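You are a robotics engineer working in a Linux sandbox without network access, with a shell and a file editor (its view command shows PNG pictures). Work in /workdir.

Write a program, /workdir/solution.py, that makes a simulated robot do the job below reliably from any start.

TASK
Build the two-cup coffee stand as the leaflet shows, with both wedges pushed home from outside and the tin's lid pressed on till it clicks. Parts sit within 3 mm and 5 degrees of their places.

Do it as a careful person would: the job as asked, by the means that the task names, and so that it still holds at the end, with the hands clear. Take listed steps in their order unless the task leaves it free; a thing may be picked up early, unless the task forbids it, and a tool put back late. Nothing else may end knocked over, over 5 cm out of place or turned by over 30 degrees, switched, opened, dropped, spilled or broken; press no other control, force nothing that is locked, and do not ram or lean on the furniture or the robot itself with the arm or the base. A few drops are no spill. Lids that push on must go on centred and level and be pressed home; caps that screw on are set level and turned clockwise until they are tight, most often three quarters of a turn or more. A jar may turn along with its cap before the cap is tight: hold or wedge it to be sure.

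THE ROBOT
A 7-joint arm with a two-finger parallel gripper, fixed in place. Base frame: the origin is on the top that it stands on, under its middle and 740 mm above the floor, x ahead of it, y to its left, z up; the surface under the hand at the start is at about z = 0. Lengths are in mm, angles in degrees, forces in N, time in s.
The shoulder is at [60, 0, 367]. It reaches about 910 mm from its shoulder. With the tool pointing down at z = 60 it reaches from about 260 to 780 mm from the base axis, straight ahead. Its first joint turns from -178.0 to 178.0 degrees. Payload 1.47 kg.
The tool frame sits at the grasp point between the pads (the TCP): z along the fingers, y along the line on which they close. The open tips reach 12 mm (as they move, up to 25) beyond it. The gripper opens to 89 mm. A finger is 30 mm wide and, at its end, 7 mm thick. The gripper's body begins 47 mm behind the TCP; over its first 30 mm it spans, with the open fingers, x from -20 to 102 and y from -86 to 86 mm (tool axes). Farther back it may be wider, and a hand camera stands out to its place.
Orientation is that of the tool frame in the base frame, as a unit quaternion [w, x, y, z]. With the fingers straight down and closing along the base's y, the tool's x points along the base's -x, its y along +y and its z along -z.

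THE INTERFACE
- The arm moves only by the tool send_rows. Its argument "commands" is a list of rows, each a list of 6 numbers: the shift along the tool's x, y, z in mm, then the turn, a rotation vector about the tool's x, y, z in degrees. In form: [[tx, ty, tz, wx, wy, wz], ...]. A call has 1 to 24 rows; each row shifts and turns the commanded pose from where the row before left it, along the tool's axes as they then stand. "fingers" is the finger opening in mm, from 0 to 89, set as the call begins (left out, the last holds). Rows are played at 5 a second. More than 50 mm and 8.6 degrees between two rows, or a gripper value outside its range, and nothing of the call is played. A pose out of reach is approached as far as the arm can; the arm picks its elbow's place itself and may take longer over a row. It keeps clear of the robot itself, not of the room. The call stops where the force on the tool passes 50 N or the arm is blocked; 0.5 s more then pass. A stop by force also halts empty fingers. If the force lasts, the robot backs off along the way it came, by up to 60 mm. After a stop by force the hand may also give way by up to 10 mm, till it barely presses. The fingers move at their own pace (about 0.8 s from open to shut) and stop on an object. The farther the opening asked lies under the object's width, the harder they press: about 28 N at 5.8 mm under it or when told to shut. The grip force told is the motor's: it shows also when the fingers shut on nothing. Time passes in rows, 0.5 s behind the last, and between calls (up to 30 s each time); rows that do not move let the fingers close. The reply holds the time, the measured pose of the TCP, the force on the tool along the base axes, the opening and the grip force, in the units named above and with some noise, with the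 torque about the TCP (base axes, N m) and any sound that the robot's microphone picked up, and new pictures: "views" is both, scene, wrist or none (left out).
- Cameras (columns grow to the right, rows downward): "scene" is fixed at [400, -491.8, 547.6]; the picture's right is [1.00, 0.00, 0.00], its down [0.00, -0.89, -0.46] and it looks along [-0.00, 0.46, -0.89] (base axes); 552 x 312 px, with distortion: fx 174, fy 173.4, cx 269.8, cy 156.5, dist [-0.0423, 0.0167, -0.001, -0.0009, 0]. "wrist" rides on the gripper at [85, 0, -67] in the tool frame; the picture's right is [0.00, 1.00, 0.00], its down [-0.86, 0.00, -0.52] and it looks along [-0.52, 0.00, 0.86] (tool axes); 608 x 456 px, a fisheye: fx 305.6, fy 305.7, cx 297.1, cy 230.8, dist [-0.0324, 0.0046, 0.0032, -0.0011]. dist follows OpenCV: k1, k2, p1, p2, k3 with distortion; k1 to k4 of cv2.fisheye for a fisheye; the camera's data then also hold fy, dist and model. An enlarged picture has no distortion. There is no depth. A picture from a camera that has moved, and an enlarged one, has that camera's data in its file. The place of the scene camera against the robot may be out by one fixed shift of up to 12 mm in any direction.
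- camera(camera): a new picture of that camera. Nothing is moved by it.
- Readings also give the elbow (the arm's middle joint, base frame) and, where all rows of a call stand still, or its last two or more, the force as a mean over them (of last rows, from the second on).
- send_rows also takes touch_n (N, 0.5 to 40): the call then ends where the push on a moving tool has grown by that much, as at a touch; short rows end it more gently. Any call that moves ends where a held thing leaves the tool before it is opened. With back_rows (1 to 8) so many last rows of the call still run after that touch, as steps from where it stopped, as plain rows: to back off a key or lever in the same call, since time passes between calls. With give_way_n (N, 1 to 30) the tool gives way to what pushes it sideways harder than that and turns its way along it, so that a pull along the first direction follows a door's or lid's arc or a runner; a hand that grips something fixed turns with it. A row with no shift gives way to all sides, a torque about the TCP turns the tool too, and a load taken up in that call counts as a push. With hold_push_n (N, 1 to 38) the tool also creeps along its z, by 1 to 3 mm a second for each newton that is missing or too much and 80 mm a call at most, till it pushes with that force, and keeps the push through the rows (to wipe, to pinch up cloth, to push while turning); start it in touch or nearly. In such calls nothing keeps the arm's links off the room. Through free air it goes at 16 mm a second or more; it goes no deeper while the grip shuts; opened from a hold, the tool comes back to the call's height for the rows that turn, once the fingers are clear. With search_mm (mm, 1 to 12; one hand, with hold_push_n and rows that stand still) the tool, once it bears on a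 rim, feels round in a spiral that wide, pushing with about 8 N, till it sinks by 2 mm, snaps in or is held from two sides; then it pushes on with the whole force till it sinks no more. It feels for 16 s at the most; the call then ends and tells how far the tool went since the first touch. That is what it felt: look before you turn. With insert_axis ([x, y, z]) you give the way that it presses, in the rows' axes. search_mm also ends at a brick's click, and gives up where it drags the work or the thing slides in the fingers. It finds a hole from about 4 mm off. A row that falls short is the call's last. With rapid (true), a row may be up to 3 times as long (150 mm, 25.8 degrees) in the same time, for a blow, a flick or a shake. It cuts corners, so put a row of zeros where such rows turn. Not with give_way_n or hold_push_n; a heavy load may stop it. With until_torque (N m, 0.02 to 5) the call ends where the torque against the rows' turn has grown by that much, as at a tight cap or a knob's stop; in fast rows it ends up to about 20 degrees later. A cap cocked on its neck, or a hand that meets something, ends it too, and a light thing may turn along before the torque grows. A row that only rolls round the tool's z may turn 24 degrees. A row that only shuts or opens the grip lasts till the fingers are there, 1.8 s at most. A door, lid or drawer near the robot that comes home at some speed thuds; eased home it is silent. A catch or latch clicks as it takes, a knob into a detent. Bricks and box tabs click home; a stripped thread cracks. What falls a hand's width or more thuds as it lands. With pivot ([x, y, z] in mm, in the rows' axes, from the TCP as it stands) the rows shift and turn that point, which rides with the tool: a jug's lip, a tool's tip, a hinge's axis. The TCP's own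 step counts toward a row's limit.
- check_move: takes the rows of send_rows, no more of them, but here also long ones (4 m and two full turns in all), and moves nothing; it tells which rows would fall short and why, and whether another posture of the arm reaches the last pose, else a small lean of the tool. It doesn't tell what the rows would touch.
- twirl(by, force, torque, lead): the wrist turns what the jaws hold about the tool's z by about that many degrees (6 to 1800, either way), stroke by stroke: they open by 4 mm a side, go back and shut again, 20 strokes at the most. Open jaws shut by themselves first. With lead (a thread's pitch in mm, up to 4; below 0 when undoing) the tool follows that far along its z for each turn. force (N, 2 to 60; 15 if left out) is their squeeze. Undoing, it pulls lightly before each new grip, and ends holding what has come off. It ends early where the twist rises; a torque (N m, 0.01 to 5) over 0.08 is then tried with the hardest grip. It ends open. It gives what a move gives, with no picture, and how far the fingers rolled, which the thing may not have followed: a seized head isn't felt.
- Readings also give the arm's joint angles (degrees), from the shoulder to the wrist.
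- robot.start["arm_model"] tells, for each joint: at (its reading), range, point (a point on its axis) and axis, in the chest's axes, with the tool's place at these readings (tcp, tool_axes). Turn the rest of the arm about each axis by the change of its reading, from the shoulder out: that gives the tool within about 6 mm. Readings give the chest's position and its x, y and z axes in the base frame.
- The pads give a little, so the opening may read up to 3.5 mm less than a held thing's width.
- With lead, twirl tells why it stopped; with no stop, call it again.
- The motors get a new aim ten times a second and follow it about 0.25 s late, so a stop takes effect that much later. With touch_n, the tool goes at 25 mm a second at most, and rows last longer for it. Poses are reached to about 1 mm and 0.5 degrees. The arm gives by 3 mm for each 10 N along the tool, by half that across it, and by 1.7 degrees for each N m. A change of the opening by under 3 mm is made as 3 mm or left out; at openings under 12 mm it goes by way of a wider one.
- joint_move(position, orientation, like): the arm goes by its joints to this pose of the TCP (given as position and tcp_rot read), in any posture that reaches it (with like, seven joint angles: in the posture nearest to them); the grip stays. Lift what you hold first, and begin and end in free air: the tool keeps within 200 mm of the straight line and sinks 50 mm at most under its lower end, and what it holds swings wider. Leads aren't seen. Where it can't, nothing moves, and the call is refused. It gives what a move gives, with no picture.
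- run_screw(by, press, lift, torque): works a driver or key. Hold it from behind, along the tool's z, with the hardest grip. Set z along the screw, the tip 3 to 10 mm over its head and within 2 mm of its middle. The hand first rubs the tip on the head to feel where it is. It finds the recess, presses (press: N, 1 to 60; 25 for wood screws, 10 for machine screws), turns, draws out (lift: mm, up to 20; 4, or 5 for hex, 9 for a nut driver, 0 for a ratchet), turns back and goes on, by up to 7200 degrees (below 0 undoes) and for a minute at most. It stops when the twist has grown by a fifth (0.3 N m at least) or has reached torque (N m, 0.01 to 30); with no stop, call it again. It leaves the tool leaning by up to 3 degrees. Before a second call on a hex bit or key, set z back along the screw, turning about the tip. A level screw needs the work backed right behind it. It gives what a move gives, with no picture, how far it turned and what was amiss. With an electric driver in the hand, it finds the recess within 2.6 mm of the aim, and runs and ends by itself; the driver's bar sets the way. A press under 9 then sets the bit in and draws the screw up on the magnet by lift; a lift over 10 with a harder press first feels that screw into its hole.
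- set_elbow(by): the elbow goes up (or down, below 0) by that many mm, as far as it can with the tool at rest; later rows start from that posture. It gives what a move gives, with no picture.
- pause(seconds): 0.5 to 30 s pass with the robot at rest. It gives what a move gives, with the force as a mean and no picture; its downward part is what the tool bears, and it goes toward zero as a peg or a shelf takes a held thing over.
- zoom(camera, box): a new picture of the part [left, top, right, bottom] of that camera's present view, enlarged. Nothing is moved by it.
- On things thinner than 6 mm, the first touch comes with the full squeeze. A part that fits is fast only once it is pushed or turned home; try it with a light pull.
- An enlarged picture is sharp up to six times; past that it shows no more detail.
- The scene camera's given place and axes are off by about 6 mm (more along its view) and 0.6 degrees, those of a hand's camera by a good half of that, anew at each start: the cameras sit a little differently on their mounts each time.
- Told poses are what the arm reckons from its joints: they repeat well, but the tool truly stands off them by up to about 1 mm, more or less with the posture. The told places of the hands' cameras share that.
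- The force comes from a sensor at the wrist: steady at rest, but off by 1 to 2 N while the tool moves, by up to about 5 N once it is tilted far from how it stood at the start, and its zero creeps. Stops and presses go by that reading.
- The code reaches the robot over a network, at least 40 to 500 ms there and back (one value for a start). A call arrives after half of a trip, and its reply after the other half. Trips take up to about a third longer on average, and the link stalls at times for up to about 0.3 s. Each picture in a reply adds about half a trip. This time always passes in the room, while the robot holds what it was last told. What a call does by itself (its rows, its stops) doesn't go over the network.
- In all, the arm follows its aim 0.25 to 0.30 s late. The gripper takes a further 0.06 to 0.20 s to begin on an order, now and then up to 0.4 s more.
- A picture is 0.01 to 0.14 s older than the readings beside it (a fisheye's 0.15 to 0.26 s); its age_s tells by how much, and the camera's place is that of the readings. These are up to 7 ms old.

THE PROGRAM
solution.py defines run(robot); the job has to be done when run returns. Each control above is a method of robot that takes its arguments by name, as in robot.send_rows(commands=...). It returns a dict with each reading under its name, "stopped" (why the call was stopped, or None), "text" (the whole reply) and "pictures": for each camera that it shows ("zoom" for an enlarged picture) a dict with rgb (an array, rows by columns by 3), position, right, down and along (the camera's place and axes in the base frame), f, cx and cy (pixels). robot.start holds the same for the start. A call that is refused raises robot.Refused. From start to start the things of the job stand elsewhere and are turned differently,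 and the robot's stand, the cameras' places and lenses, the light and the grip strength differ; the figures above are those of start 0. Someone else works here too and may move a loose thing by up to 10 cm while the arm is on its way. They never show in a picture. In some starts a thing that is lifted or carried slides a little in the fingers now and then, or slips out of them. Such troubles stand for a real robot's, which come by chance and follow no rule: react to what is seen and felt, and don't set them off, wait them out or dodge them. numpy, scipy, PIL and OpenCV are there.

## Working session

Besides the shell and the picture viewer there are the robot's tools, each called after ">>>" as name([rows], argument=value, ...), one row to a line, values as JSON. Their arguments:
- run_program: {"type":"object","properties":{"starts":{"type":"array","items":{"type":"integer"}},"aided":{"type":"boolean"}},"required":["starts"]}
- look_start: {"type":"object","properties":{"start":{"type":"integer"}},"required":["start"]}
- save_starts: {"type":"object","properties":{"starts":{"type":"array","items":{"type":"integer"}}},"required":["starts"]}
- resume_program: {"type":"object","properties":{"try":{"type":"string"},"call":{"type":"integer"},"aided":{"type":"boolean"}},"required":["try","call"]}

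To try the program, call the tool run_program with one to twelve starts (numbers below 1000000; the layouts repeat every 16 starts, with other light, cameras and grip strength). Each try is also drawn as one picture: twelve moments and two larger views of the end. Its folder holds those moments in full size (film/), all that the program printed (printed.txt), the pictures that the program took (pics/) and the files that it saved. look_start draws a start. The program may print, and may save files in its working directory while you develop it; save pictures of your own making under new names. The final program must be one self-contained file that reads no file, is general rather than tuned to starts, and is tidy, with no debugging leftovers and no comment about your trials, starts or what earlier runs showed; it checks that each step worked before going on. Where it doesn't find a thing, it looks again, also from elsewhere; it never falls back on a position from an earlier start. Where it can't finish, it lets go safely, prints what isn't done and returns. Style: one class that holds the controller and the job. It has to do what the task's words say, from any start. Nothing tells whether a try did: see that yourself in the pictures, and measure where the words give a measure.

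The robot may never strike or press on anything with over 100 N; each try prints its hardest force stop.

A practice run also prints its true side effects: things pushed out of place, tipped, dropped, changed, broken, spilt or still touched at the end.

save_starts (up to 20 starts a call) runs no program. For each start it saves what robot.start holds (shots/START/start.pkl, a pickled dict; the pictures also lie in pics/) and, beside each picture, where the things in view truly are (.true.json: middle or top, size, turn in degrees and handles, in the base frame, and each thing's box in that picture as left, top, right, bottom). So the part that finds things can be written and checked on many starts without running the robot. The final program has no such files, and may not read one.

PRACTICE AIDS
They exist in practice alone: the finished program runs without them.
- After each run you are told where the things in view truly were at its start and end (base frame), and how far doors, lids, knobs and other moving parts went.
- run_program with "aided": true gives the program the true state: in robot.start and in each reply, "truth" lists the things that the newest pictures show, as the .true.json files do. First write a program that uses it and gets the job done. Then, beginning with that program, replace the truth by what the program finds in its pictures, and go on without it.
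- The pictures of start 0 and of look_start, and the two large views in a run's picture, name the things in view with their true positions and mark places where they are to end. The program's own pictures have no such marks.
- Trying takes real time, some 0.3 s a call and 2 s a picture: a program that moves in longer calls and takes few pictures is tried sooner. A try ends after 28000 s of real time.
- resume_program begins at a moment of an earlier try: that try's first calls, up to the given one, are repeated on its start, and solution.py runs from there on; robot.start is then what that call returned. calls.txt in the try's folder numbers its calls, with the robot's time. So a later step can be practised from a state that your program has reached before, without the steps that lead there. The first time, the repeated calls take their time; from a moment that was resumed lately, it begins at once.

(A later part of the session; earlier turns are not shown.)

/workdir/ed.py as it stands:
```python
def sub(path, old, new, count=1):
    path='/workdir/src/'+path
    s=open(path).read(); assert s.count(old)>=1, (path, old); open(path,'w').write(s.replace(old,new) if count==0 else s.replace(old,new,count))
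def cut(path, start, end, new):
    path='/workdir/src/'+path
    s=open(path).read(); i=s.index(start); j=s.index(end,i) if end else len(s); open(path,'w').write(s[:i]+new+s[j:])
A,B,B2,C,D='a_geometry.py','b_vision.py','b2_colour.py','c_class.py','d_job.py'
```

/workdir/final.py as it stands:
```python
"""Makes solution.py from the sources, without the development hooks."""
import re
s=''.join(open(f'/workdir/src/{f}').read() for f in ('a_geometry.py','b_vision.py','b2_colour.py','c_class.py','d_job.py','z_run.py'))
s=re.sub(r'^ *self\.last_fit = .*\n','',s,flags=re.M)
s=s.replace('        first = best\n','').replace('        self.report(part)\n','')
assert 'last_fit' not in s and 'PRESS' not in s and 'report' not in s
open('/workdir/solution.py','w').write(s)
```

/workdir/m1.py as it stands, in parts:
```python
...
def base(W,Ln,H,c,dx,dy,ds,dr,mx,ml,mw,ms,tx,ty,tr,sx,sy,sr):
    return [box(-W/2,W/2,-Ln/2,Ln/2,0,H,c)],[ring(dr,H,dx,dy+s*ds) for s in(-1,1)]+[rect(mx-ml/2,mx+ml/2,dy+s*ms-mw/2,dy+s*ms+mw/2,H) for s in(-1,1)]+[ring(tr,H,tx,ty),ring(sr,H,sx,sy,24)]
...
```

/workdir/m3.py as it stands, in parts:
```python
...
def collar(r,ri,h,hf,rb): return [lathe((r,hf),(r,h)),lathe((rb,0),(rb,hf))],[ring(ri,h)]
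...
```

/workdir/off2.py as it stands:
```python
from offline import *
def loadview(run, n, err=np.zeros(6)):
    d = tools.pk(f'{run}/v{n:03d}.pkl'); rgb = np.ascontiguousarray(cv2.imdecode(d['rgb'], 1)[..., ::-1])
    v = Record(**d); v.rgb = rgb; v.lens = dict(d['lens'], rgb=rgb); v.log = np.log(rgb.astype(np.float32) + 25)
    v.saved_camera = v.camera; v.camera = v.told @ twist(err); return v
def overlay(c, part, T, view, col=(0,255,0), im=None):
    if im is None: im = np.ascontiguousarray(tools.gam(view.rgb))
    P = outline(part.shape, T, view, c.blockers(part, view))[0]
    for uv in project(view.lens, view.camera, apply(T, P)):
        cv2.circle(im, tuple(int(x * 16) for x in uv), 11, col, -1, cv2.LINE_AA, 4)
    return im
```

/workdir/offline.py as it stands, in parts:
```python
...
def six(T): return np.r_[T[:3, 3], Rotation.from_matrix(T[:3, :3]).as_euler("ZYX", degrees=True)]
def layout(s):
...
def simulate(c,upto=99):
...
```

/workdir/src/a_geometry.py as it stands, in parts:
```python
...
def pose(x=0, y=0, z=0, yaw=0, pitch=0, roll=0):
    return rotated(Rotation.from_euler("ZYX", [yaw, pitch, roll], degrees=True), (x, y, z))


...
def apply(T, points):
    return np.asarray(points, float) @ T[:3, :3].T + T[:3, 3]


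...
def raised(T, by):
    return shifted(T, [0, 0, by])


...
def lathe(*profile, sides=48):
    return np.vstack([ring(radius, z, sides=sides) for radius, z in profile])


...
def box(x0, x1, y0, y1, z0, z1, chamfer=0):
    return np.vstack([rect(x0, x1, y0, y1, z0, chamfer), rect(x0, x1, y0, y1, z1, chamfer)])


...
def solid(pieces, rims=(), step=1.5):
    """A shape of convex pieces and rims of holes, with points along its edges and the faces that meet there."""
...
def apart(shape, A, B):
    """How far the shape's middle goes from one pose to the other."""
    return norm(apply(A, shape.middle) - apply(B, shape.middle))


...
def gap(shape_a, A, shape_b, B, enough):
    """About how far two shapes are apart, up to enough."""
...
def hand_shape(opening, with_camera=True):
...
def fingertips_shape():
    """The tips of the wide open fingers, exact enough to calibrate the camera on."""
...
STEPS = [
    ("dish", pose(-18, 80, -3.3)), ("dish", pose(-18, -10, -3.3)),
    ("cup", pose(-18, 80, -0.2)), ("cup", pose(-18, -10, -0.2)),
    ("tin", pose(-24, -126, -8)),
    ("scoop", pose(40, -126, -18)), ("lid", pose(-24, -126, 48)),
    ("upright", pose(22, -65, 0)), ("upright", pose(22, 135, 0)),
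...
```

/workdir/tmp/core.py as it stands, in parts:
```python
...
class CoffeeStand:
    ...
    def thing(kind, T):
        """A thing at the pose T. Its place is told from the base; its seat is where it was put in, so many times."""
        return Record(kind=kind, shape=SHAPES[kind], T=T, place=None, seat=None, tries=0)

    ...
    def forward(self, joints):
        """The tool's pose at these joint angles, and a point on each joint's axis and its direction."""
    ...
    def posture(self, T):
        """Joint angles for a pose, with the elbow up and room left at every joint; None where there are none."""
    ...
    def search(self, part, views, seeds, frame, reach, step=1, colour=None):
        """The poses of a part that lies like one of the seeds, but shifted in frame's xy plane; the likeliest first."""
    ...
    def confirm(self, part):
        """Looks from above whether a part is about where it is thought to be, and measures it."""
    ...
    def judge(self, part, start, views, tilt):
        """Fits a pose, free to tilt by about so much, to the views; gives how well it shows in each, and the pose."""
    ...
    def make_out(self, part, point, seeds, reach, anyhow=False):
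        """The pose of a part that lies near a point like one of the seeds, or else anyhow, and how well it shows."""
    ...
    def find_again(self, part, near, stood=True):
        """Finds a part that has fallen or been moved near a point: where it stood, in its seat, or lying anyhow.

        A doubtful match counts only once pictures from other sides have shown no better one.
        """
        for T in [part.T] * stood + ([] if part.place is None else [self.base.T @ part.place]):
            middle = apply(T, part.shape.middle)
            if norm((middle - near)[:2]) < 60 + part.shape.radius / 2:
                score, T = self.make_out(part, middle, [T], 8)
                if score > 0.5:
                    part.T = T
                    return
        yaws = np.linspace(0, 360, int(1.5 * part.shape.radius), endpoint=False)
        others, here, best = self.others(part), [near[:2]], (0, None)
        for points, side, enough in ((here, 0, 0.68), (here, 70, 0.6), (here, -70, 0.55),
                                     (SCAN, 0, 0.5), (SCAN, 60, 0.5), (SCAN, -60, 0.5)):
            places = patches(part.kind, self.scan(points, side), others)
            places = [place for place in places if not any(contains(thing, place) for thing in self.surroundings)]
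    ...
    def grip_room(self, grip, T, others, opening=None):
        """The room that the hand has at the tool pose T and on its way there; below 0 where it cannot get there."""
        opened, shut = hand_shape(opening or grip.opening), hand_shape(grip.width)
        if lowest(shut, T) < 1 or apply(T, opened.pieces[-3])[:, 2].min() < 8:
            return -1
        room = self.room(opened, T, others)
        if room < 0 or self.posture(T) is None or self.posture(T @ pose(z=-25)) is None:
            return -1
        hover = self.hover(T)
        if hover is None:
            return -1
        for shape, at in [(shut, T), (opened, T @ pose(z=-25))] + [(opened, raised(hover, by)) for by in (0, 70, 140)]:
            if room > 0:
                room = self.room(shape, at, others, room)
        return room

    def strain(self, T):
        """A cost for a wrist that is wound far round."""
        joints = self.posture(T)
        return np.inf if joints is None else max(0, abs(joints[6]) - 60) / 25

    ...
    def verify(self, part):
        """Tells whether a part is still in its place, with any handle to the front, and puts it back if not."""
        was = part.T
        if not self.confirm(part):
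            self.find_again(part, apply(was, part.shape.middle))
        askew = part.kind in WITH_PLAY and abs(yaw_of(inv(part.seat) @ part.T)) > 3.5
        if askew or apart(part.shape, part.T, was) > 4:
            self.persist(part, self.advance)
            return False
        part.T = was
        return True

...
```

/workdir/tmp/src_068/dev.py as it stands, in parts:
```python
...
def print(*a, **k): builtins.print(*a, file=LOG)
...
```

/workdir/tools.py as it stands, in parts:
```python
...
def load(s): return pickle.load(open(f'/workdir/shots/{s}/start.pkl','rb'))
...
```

```bash
cd /workdir; grep -H "leant" runs/*/log.txt | grep "  #" | sed 's/  */ /g; s/stopped in.*{/{/' | awk -F: '!s[$1]++' | cut -c1-230; cat > tmp/fa.py <<'E'
import sys,re; sys.path.insert(0,'/workdir')
from off2 import *
c=layout(10); simulate(c,13)
for line in open('runs/071_start74/log.txt'):
    if 'leant' in line and line.startswith('   #'):
        q=np.array(eval(re.search(r'q(\[.*?\])',line)[1]),float); T,P,Ax=c.forward(q)
        print(q,T[:3,3].round(),P[3:].round().tolist(), Ax[5].round(2))
        for s in np.linspace(0,0.6,7):
            p=P[5]+s*(P[3]-P[5]); dot=solid([box(-1,1,-1,1,-1,1)])
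            print('  ',round(s,1),p.round(),min((round(float(gap(dot,pose(*p),o.shape,o.T,200))),o.kind) for o in c.things))
        break
E
python tmp/fa.py; sed -n '/^def gap/,/^def /p;/^def solid/,/^def /p;/^def lathe/,/^def /p' src/a_geometry.py
```

```text
runs/051_start49/log.txt: #1154 t2049.4 send_ {'touch_n': 4} p[356.6, -487.9, 45.3] F[-1.8, -1.1, -0.9] w21.2/0.0 q[-62, 42, 4, 119, 16, 1, 63] {'the wrist leant on something, up to 43 N': '', 'hardest press of base, trunk or arm 
runs/068_start85/log.txt: #2488 t3745.7 send_ {} p[333.5, -448.6, 121.0] F[2.1, -0.1, 0.8] w88.8/0.0 q[-58, 35, -2, 144, -4, -45, 2] {'the wrist leant on something, up to 34 N': '', 'stops so far': '2, the hardest at 50 N'}
runs/071_start74/log.txt: #780 t1337.9 send_ {'touch_n': 3} p[279.9, -522.6, 31.9] F[0.2, 0.2, -0.3] w60.1/27.5 q[-45, 46, -20, 112, 141, 21, -135] {'the forearm leant on something, up to 24 N': ''}
[ -45.   46.  -20.  112.  141.   21. -135.] [ 288. -525.   36.] [[221.0, -186.0, 535.0], [268.0, -401.0, 262.0], [268.0, -401.0, 262.0], [235.0, -446.0, 152.0]] [-0.3  -0.85  0.44]
   0.0 [ 268. -401.  262.] (57, 'board')
   0.1 [ 263. -380.  289.] (57, 'upright')
   0.2 [ 259. -358.  316.] (84, 'upright')
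   0.3 [ 254. -337.  344.] (112, 'upright')
   0.4 [ 249. -315.  371.] (139, 'upright')
   0.5 [ 244. -294.  398.] (167, 'upright')
   0.6 [ 240. -272.  426.] (200, 'base')
def lathe(*profile, sides=48):
    return np.vstack([ring(radius, z, sides=sides) for radius, z in profile])


def rect(x0, x1, y0, y1, z, chamfer=0):
def solid(pieces, rims=(), step=1.5):
    """A shape of convex pieces and rims of holes, with points along its edges and the faces that meet there."""
    edges, planes = [], []
    for owner, corners in enumerate(pieces):
        hull = ConvexHull(corners)
        planes.append(np.unique(hull.equations.round(4), axis=0))
        normals = hull.equations[:, :3]
        for face, (triangle, neighbours) in enumerate(zip(hull.simplices, hull.neighbors)):
            for opposite, other in enumerate(neighbours):
                if other > face and normals[face] @ normals[other] < 0.9999:
                    a, b = corners[np.delete(triangle, opposite)]
                    edges.append([*a, *b, *normals[face], *normals[other], owner])
    for rim in rims:
        up = unit(np.cross(rim[0] - rim.mean(0), rim[1] - rim.mean(0)))
        edges += [[*a, *b, *up, *unit(np.cross(up, b - a)), -1] for a, b in zip(rim, np.roll(rim, -1, 0))]
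    edges = np.array(edges)
    counts = np.maximum(1, np.round(norm(edges[:, 3:6] - edges[:, :3], axis=1) / step)).astype(int)
    share = np.concatenate([(np.arange(n) + 0.5) / n for n in counts])[:, None]
    edges = np.repeat(edges, counts, axis=0)
    points = edges[:, :3] * (1 - share) + edges[:, 3:6] * share
    keep = np.ones(len(points), bool)
    for owner, piece in enumerate(planes):
        keep &= np.isin(edges[:, 12], (owner, -1)) | (depth_outside(points, piece) > 0.2)
    edges, corners = edges[keep], np.vstack(pieces)
    middle = (corners.min(0) + corners.max(0)) / 2
    volumes = [ConvexHull(piece).volume for piece in pieces]
    centre = np.average([piece.mean(0) for piece in pieces], axis=0, weights=volumes)
    return Record(points=points[keep], along=unit(edges[:, 3:6] - edges[:, :3]), face=edges[:, 6:9],
                  other_face=edges[:, 9:12], rim=edges[:, 12] < 0, planes=planes, pieces=pieces, corners=corners,
                  middle=middle, radius=norm(corners - middle, axis=1).max(), centre=centre)


def lowest(shape, T):
def gap(shape_a, A, shape_b, B, enough):
    """About how far two shapes are apart, up to enough."""
    least = enough
    if norm(apply(A, shape_a.middle) - apply(B, shape_b.middle)) > shape_a.radius + shape_b.radius + enough:
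        return least
    for one, other, T in ((shape_a, shape_b, inv(B) @ A), (shape_b, shape_a, inv(A) @ B)):
        points = apply(T, one.points[::1 + len(one.points) // 700])
        for corners, planes in zip(other.pieces, other.planes):
            near = points[((points > corners.min(0) - least) & (points < corners.max(0) + least)).all(1)]
            if len(near):
                least = min(least, depth_outside(near, planes).min())
    return least


def tip_reach(opening):
```

```bash
cd /workdir; (python offline.py > tmp/off_before.txt 2>&1 &) ; sleep 2; cat > tmp/fa.py <<'E'
import sys,re; sys.path.insert(0,'/workdir')
from off2 import *
for run,s,n in (('051_start49',1,16),('068_start85',5,17),('071_start74',10,13)):
  c=layout(s)
  for k,p in STEPS[:n]: c.things.append(c.thing(k,c.base.T@p))
  c.things=[t for t in c.things if t.kind!='upright' or t.T[1,3]<50]
  for line in open(f'runs/{run}/log.txt'):
    if 'leant' in line and line.startswith('   #'):
        q=np.array(eval(re.search(r'q(\[.*?\])',line)[1]),float); T,P,Ax=c.forward(q)
        print(q,T[:3,3].round(),P[3:].round().tolist(), c.posture(T), apply(inv(T),P[5]), 'hand',min((round(float(gap(hand_shape(40),T,o.shape,o.T,200))),o.kind) for o in c.things+c.surroundings))
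        for a,b,ss in ((5,3,(0,.2,.4,.6)),(5,6,(.3,.6,1))):
          for s in ss:
            p=P[a]+s*(P[b]-P[a]); dot=solid([box(-1,1,-1,1,-1,1)])
            print('  ',b,round(s,1),p.round(),min((round(float(gap(dot,pose(*p),o.shape,o.T,200))),o.kind) for o in c.things+c.surroundings))
        break
E
python tmp/fa.py; grep -n -A4 '"robot"' src/a_geometry.py; grep -n "^FINGERTIPS" -B12 -A3 src/a_geometry.py
```

```text
[-62.  42.   4. 119.  16.   1.  63.] [ 348. -488.   39.] [[174.0, -206.0, 550.0], [281.0, -357.0, 252.0], [281.0, -357.0, 252.0], [317.0, -452.0, 182.0]] [-57.14  42.16   1.08 117.58  32.38   2.41  49.8 ] [ -34.47   67.8  -246.79] hand (-7, 'dish')
   3 0 [ 281. -357.  252.] (32, 'upright')
   3 0.2 [ 259. -327.  312.] (80, 'upright')
   3 0.4 [ 238. -297.  371.] (119, 'crest')
   3 0.6 [ 216. -266.  431.] (195, 'robot')
   6 0.3 [ 292. -386.  231.] (40, 'board')
   6 0.6 [ 303. -414.  210.] (68, 'board')
   6 1 [ 317. -452.  182.] (63, 'scoop')
[-58.  35.  -2. 144.  -4. -45.   2.] [ 335. -447.  119.] [[170.0, -180.0, 577.0], [207.0, -255.0, 236.0], [207.0, -255.0, 236.0], [276.0, -357.0, 223.0]] [-59.9   34.98   0.2  144.03  -2.86 -44.94   0.22] [ -76.04    2.62 -246.82] hand (7, 'sock')
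   3 0 [ 207. -255.  236.] (47, 'board')
   3 0.2 [ 199. -240.  304.] (91, 'collar')
   3 0.4 [ 192. -225.  372.] (141, 'upright')
   3 0.6 [ 185. -210.  441.] (139, 'robot')
   6 0.3 [ 227. -286.  232.] (40, 'board')
   6 0.6 [ 248. -316.  228.] (70, 'board')
   6 1 [ 276. -357.  223.] (98, 'scoop')
[ -45.   46.  -20.  112.  141.   21. -135.] [ 288. -525.   36.] [[221.0, -186.0, 535.0], [268.0, -401.0, 262.0], [268.0, -401.0, 262.0], [235.0, -446.0, 152.0]] [-73.35  50.26   0.18 125.14 -19.03 -34.8    3.41] [  53.75  -53.77 -246.83] hand (3, 'dish')
   3 0 [ 268. -401.  262.] (57, 'board')
   3 0.2 [ 259. -358.  316.] (84, 'upright')
   3 0.4 [ 249. -315.  371.] (139, 'upright')
   3 0.6 [ 240. -272.  426.] (200, 'base')
   6 0.3 [ 258. -415.  229.] (69, 'board')
   6 0.6 [ 248. -428.  196.] (82, 'board')
   6 1 [ 235. -446.  152.] (59, 'lid')
294:    "robot": solid([box(-142, 150, -142, 232, 62, 112), lathe((70, 112), (70, 430), sides=16) + [60, 0, 0]], step=8),
295-    "leaflet and wall": solid([prism([(130, -12), (250, 310), (330, 310), (330, -12)], 225) - [0, 80, 0],
296-                               box(315, 330, -1100, 400, -12, 800)], step=20),
297-}
298-FINGERTIPS = fingertips_shape()
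286-    "board": board_shape(),
287-    "wedge": wedge_shape(),
288-    "crest": crest_shape(),
289-    "collar": solid([lathe((30, 12), (30, 21)), lathe((24.7, 0), (26, 12))], [ring(22.9, 21), ring(22.9, 0)[::-1]]),
290-    "sock": sock_shape(),
291-    "parts rack": solid([box(-20, 100, -140, 140, -12, 10)], step=5),
292-    "sock rack": solid([box(-34, 34, -100, 100, -12, 0), box(-34, 34, -100, -84, -110, -12),
293-                        box(-34, 34, 84, 100, -110, -12)], step=5),
294-    "robot": solid([box(-142, 150, -142, 232, 62, 112), lathe((70, 112), (70, 430), sides=16) + [60, 0, 0]], step=8),
295-    "leaflet and wall": solid([prism([(130, -12), (250, 310), (330, 310), (330, -12)], 225) - [0, 80, 0],
296-                               box(315, 330, -1100, 400, -12, 800)], step=20),
297-}
298:FINGERTIPS = fingertips_shape()
299-ROUND = ("dish", "tin", "lid", "collar")
300-FLAT = ("base", "board", "parts rack", "sock rack")
301-LOOSE = ("board", "lid", "tin", "cup", "cup", "dish", "dish", "collar", "collar", "wedge", "wedge")
```

```bash
cd /workdir; sleep 100; cat tmp/off_before.txt | wc -l; python - <<'E'
from ed import *
sub(A,"FINGERTIPS = fingertips_shape()\n","FINGERTIPS = fingertips_shape()\nWRIST = solid([lathe((35, -62), (62, -30), (62, 30), (35, 62), sides=12)], step=10)\n")
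sub(D,'''        if room < 0 or self.posture(T) is None or self.posture(T @ pose(z=-25)) is None:
            return -1
        hover = self.hover(T)
        if hover is None:
            return -1
        for shape, at in [(shut, T), (opened, T @ pose(z=-25))] + [(opened, raised(hover, by)) for by in (0, 70, 140)]:
''','''        if room < 0 or not self.wrist_fits(T, others) or self.posture(T @ pose(z=-25)) is None:
            return -1
        hover = self.hover(T)
        if hover is None:
            return -1
        for shape, at in [(shut, T), (opened, T @ pose(z=-25))] + [(opened, raised(hover, by)) for by in (0, 70, 140)]:
''')
sub(D,'''    def strain(self, T):''','''    def wrist_fits(self, T, others):
        """Whether the arm reaches T with its wrist clear of things; near straight, that may swing to any side."""
        joints = self.posture(T)
        if joints is None:
            return False
        wrist = pose(*apply(inv(T), self.forward(joints)[1][5]))
        turns = (0,) if joints[5] > 15 else (0, 90, 180, 270)
        return all(gap(WRIST, T @ pose(yaw=turn) @ wrist, other.shape, other.T, 1) > 0
                   for turn in turns for other in others)

    def strain(self, T):''')
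E
sleep 90; wc -l tmp/off_before.txt
```

```text
12
16 tmp/off_before.txt
```

```bash
cd /workdir; (python offline.py > tmp/off_after.txt 2>&1 &); sleep 3; for f in runs/0[3-7]*/log.txt; do awk -v f=$f '/^== /{step=$3} /MISS/{ if (last==$1) print f, step, $1,$2,$3,$4; last=$1}' $f; done | head -40; cat > tmp/fl.py <<'E'
import sys; sys.path.insert(0,'/workdir')
from off2 import *
for run,ns in (('runs/068_start85',(141,142,148,149,154)),):
  for n in ns:
    v=loadview(run,n); v.camera=v.saved_camera; f=pickle.load(open(f'{run}/f{n}collar.pkl','rb')); c=layout(5)
    c.things=[c.thing(k,T) for k,T,_ in v.things]; part=c.things[f['index']]
    r=[]
    for T in (f['T'],f['T']@pose(z=33,pitch=180)):
        s,T2=c.judge(part,T,[v,v],1); r.append((round(s,2),six(T2).round(1)))
    print(n,r)
E
python tmp/fl.py
```

```text
runs/039_start34/log.txt sock: v204 collar MISS 0.00
runs/039_start35/log.txt sock: v374 collar MISS 0.00
runs/039_start36/log.txt sock: v188 collar MISS 0.00
runs/050_start27/log.txt sock: v397 collar MISS 0.00
runs/050_start29/log.txt sock: v304 collar MISS 0.00
runs/050_start30/log.txt sock: v256 collar MISS 0.00
runs/051_start49/log.txt sock: v229 collar MISS 0.16
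runs/051_start49/log.txt sock: v260 collar MISS 0.00
runs/051_start50/log.txt sock: v401 collar MISS 0.00
runs/051_start51/log.txt sock: v237 collar MISS 0.00
runs/051_start53/log.txt sock: v294 collar MISS 0.00
runs/054_start54/log.txt sock: v138 collar MISS 0.00
runs/054_start54/log.txt sock: v144 collar MISS 0.00
runs/068_start71/log.txt sock: v139 collar MISS 0.00
runs/068_start71/log.txt sock: v145 collar MISS 0.00
runs/068_start72/log.txt sock: v160 collar MISS 0.00
runs/068_start72/log.txt sock: v166 collar MISS 0.00
runs/068_start73/log.txt sock: v181 collar MISS 0.00
runs/068_start73/log.txt sock: v187 collar MISS 0.00
runs/068_start74/log.txt sock: v139 collar MISS 0.00
runs/068_start75/log.txt sock: v163 collar MISS 0.00
runs/068_start76/log.txt sock: v133 collar MISS 0.00
runs/068_start76/log.txt sock: v139 collar MISS 0.00
runs/068_start77/log.txt sock: v174 collar MISS 0.00
runs/068_start77/log.txt sock: v180 collar MISS 0.00
runs/068_start85/log.txt sock: v162 collar MISS 0.41
runs/068_start85/log.txt sock: v166 collar MISS 0.37
141 [(np.float64(1.0), array([ 298.9, -160.6,  190.7,   59.6,   -0.1,    0.4])), (np.float64(0.54), array([ 299.1, -160.8,  223.7, -120.3,    0.1,  179.6]))]
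142 [(np.float64(1.0), array([298.4, -68.6, 191.3,  60.6,  -0.1,   0.8])), (np.float64(0.6), array([ 298.8,  -68.8,  224.2, -119.5,   -0.1,  179.2]))]
148 [(np.float64(0.85), array([ 304.6, -167.3,  190.9,   59.6,   -0.2,    0.7])), (np.float64(0.99), array([ 305. , -167.6,  224.1, -120.5,    0.1,  179.4]))]
149 [(np.float64(0.85), array([ 304.8, -167.3,  190.8,   59.3,   -0.2,    0.7])), (np.float64(0.99), array([ 305. , -167.6,  224. , -120.7,    0.1,  179.5]))]
154 [(np.float64(0.7), array([ 298.2, -160.4,  190.8,   59.5,   -0.2,    2. ])), (np.float64(0.99), array([ 299. , -161. ,  223.5, -120.5,    0.2,  179.4]))]
```

```bash
cd /workdir; sleep 170; python - <<'E'
from ed import *
sub(C,'''                score, T = self.make_out(part, middle, [T], 8)
''','''                on_its_flange = [T @ pose(z=33, pitch=180)] * (part.kind == "collar")
                score, T = self.make_out(part, middle, [T] + on_its_flange, 8)
''')
sub(D,'''        if not self.confirm(part):
            self.find_again(part, apply(was, part.shape.middle))
        askew''','''        if not self.confirm(part) or part.kind == "collar" and apart(part.shape, part.T, was) > 4:
            self.find_again(part, apply(was, part.shape.middle))
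        askew''')
E
wc -l tmp/off_after.txt; diff <(sed 's/ [0-9]*s\]/]/g; s/ [0-9]*s$//' tmp/off_before.txt) <(sed 's/ [0-9]*s\]/]/g; s/ [0-9]*s$//' tmp/off_after.txt); cut -c1-230 tmp/off_after.txt
```

```text
16 tmp/off_after.txt
10c10
< 9 wedge[#51 l22 r10->265,-491] board[#8 l6 r25->250,150] collar[#159 l-22 r15->260,-580] collar[#105 l-12 r25->200,-600] sock(#1 l-12 r7)
---
> 9 wedge[#51 l22 r10->265,-491] wedge[#0 l0 r24->315,-549] board[#8 l6 r25->250,150] collar[#159 l-22 r15->260,-580] collar[#105 l-12 r25->200,-600] sock(#1 l-12 r7)
0 wedge[#512 l30 r3->117,-530 2s] wedge[#0 l0 r12->181,-410 0s] board[#2 l0 r25->250,150 0s] collar[#215 l-38 r19->300,-560 5s] sock(#1 l-12 r7) 12s
1 wedge[#506 l22 r16->119,-550 1s] wedge[#0 l0 r23->197,-410 2s] board[#16 l12 r5->260,140 1s] sock(#1 l-12 r7) 6s
2 wedge[#24 l38 r10->174,-411 0s] wedge[#0 l0 r17->239,-510 0s] board[#7 l6 r12->270,120 0s] collar[#157 l-12 r25->200,-600 1s] collar[#79 l-12 r25->160,-600 1s] sock(#1 l-12 r7) 8s
3 wedge[#24 l38 r8->176,-391 0s] wedge[#0 l0 r17->215,-509 0s] board[#2 l0 r25->250,150 0s] collar[#105 l-12 r25->200,-600 1s] collar[#293 l-38 r9->300,-560 4s] sock(#1 l-12 r7) 11s
4 wedge[#24 l38 r10->282,-490 0s] wedge[#39 l0 r4->163,-410 1s] board[#2 l0 r25->270,120 0s] collar[#159 l-22 r15->260,-580 2s] collar[#157 l-12 r25->200,-600 1s] sock(#1 l-12 r7) 10s
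5 wedge[#213 l30 r14->294,-392 1s] wedge[#78 l0 r13->220,-490 0s] board[#2 l0 r25->230,230 1s] sock(#2 l12 r11) 7s
6 wedge[#6 l12 r4->280,-490 1s] board[#9 l6 r22->260,140 0s] collar[#157 l-12 r9->260,-580 2s] collar[#157 l-12 r25->200,-600 1s] sock(#1 l-12 r7) 11s
7 wedge[#494 l0 r17->280,-490 0s] wedge[#0 l0 r18->120,-410 1s] board[#2 l0 r25->250,170 0s] collar[#107 l-22 r25->260,-580 2s] sock(#1 l-12 r7) 8s
8 wedge[#213 l30 r18->176,-391 1s] wedge[#0 l0 r16->238,-510 0s] collar[#287 l-12 r16->260,-580 1s] collar[#157 l-12 r25->200,-600 2s] sock(#1 l-12 r7) 10s
9 wedge[#51 l22 r10->265,-491 1s] wedge[#0 l0 r24->315,-549 1s] board[#8 l6 r25->250,150 3s] collar[#159 l-22 r15->260,-580 4s] collar[#105 l-12 r25->200,-600 2s] sock(#1 l-12 r7) 17s
10 wedge[#506 l22 r11->121,-390 1s] wedge[#0 l0 r17->277,-510 0s] board[#4 l0 r16->250,150 0s] collar[#291 l-30 r15->260,-580 6s] collar[#53 l-12 r25->180,-600 1s] sock(#1 l-12 r7) 15s
11 wedge[#12 l22 r11->132,-394 0s] wedge[#0 l0 r15->260,-510 1s] board[#4 l0 r22->260,140 0s] collar[#157 l-12 r25->260,-580 2s] sock(#1 l-12 r7) 8s
12 wedge[#512 l30 r9->124,-391 0s] wedge[#39 l0 r18->83,-510 0s] board[#2 l0 r25->250,170 0s] collar[#157 l-12 r25->200,-600 1s] sock(#1 l-12 r7) 8s
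13 wedge[#512 l30 r11->190,-399 3s] board[#2 l0 r25->260,130 0s] wedge(#39 l0 r25) collar[#79 l-12 r25->200,-600 1s] sock(#1 l-12 r7) 9s
14 wedge[#24 l38 r6->180,-390 0s] wedge[#51 l22 r13->211,-505 1s] board[#2 l0 r15->250,150 0s] collar[#105 l-12 r25->180,-600 1s] collar[#159 l-22 r12->260,-580 2s] sock(#1 l-12 r7) 10s
15 wedge[#207 l22 r13->179,-390 1s] wedge[#0 l0 r15->199,-510 0s] board[#2 l0 r10->240,160 0s] collar[#157 l-12 r25->180,-600 1s] sock(#1 l-12 r7) 7s
```

```bash
cd /workdir; python final.py; awk 'length>120' solution.py | wc -l; wc -l solution.py; grep -n "last_fit\|report\|open(\|pickle" solution.py; cp solution.py tmp/solution_072.py; head -30 solution.py; tail -8 solution.py; df -h . | tail -1
```

```text
0
1903 solution.py
"""Builds the two-cup coffee stand.

Every part is found by its colour, then measured by fitting its edges to enlarged pictures of the wrist camera,
which is first calibrated on the stand's base. A part is measured again in the hand, felt into its seat, and
checked in a last picture. Lengths are in mm, angles in degrees; poses are 4 x 4 matrices in the base frame.
"""
from functools import lru_cache
from itertools import chain, islice, product
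from types import SimpleNamespace as Record

import cv2
import numpy as np
from numpy.linalg import inv, norm
from scipy.ndimage import gaussian_filter1d
from scipy.optimize import minimize
from scipy.spatial import ConvexHull
from scipy.spatial.transform import Rotation


# ---------------------------------------------------------------- poses

def rotated(rotation, position=(0, 0, 0)):
    T = np.eye(4)
    T[:3, :3], T[:3, 3] = rotation.as_matrix(), position
    return T


def pose(x=0, y=0, z=0, yaw=0, pitch=0, roll=0):
    return rotated(Rotation.from_euler("ZYX", [yaw, pitch, roll], degrees=True), (x, y, z))

        try:
            self.withdraw()
        except (RuntimeError, self.robot.Refused) as trouble:
            print(f"The hand stays where it is, since {trouble}.")


def run(robot):
    CoffeeStand(robot).build()
/dev/vda        252G  8.1G   74G  10% /
```

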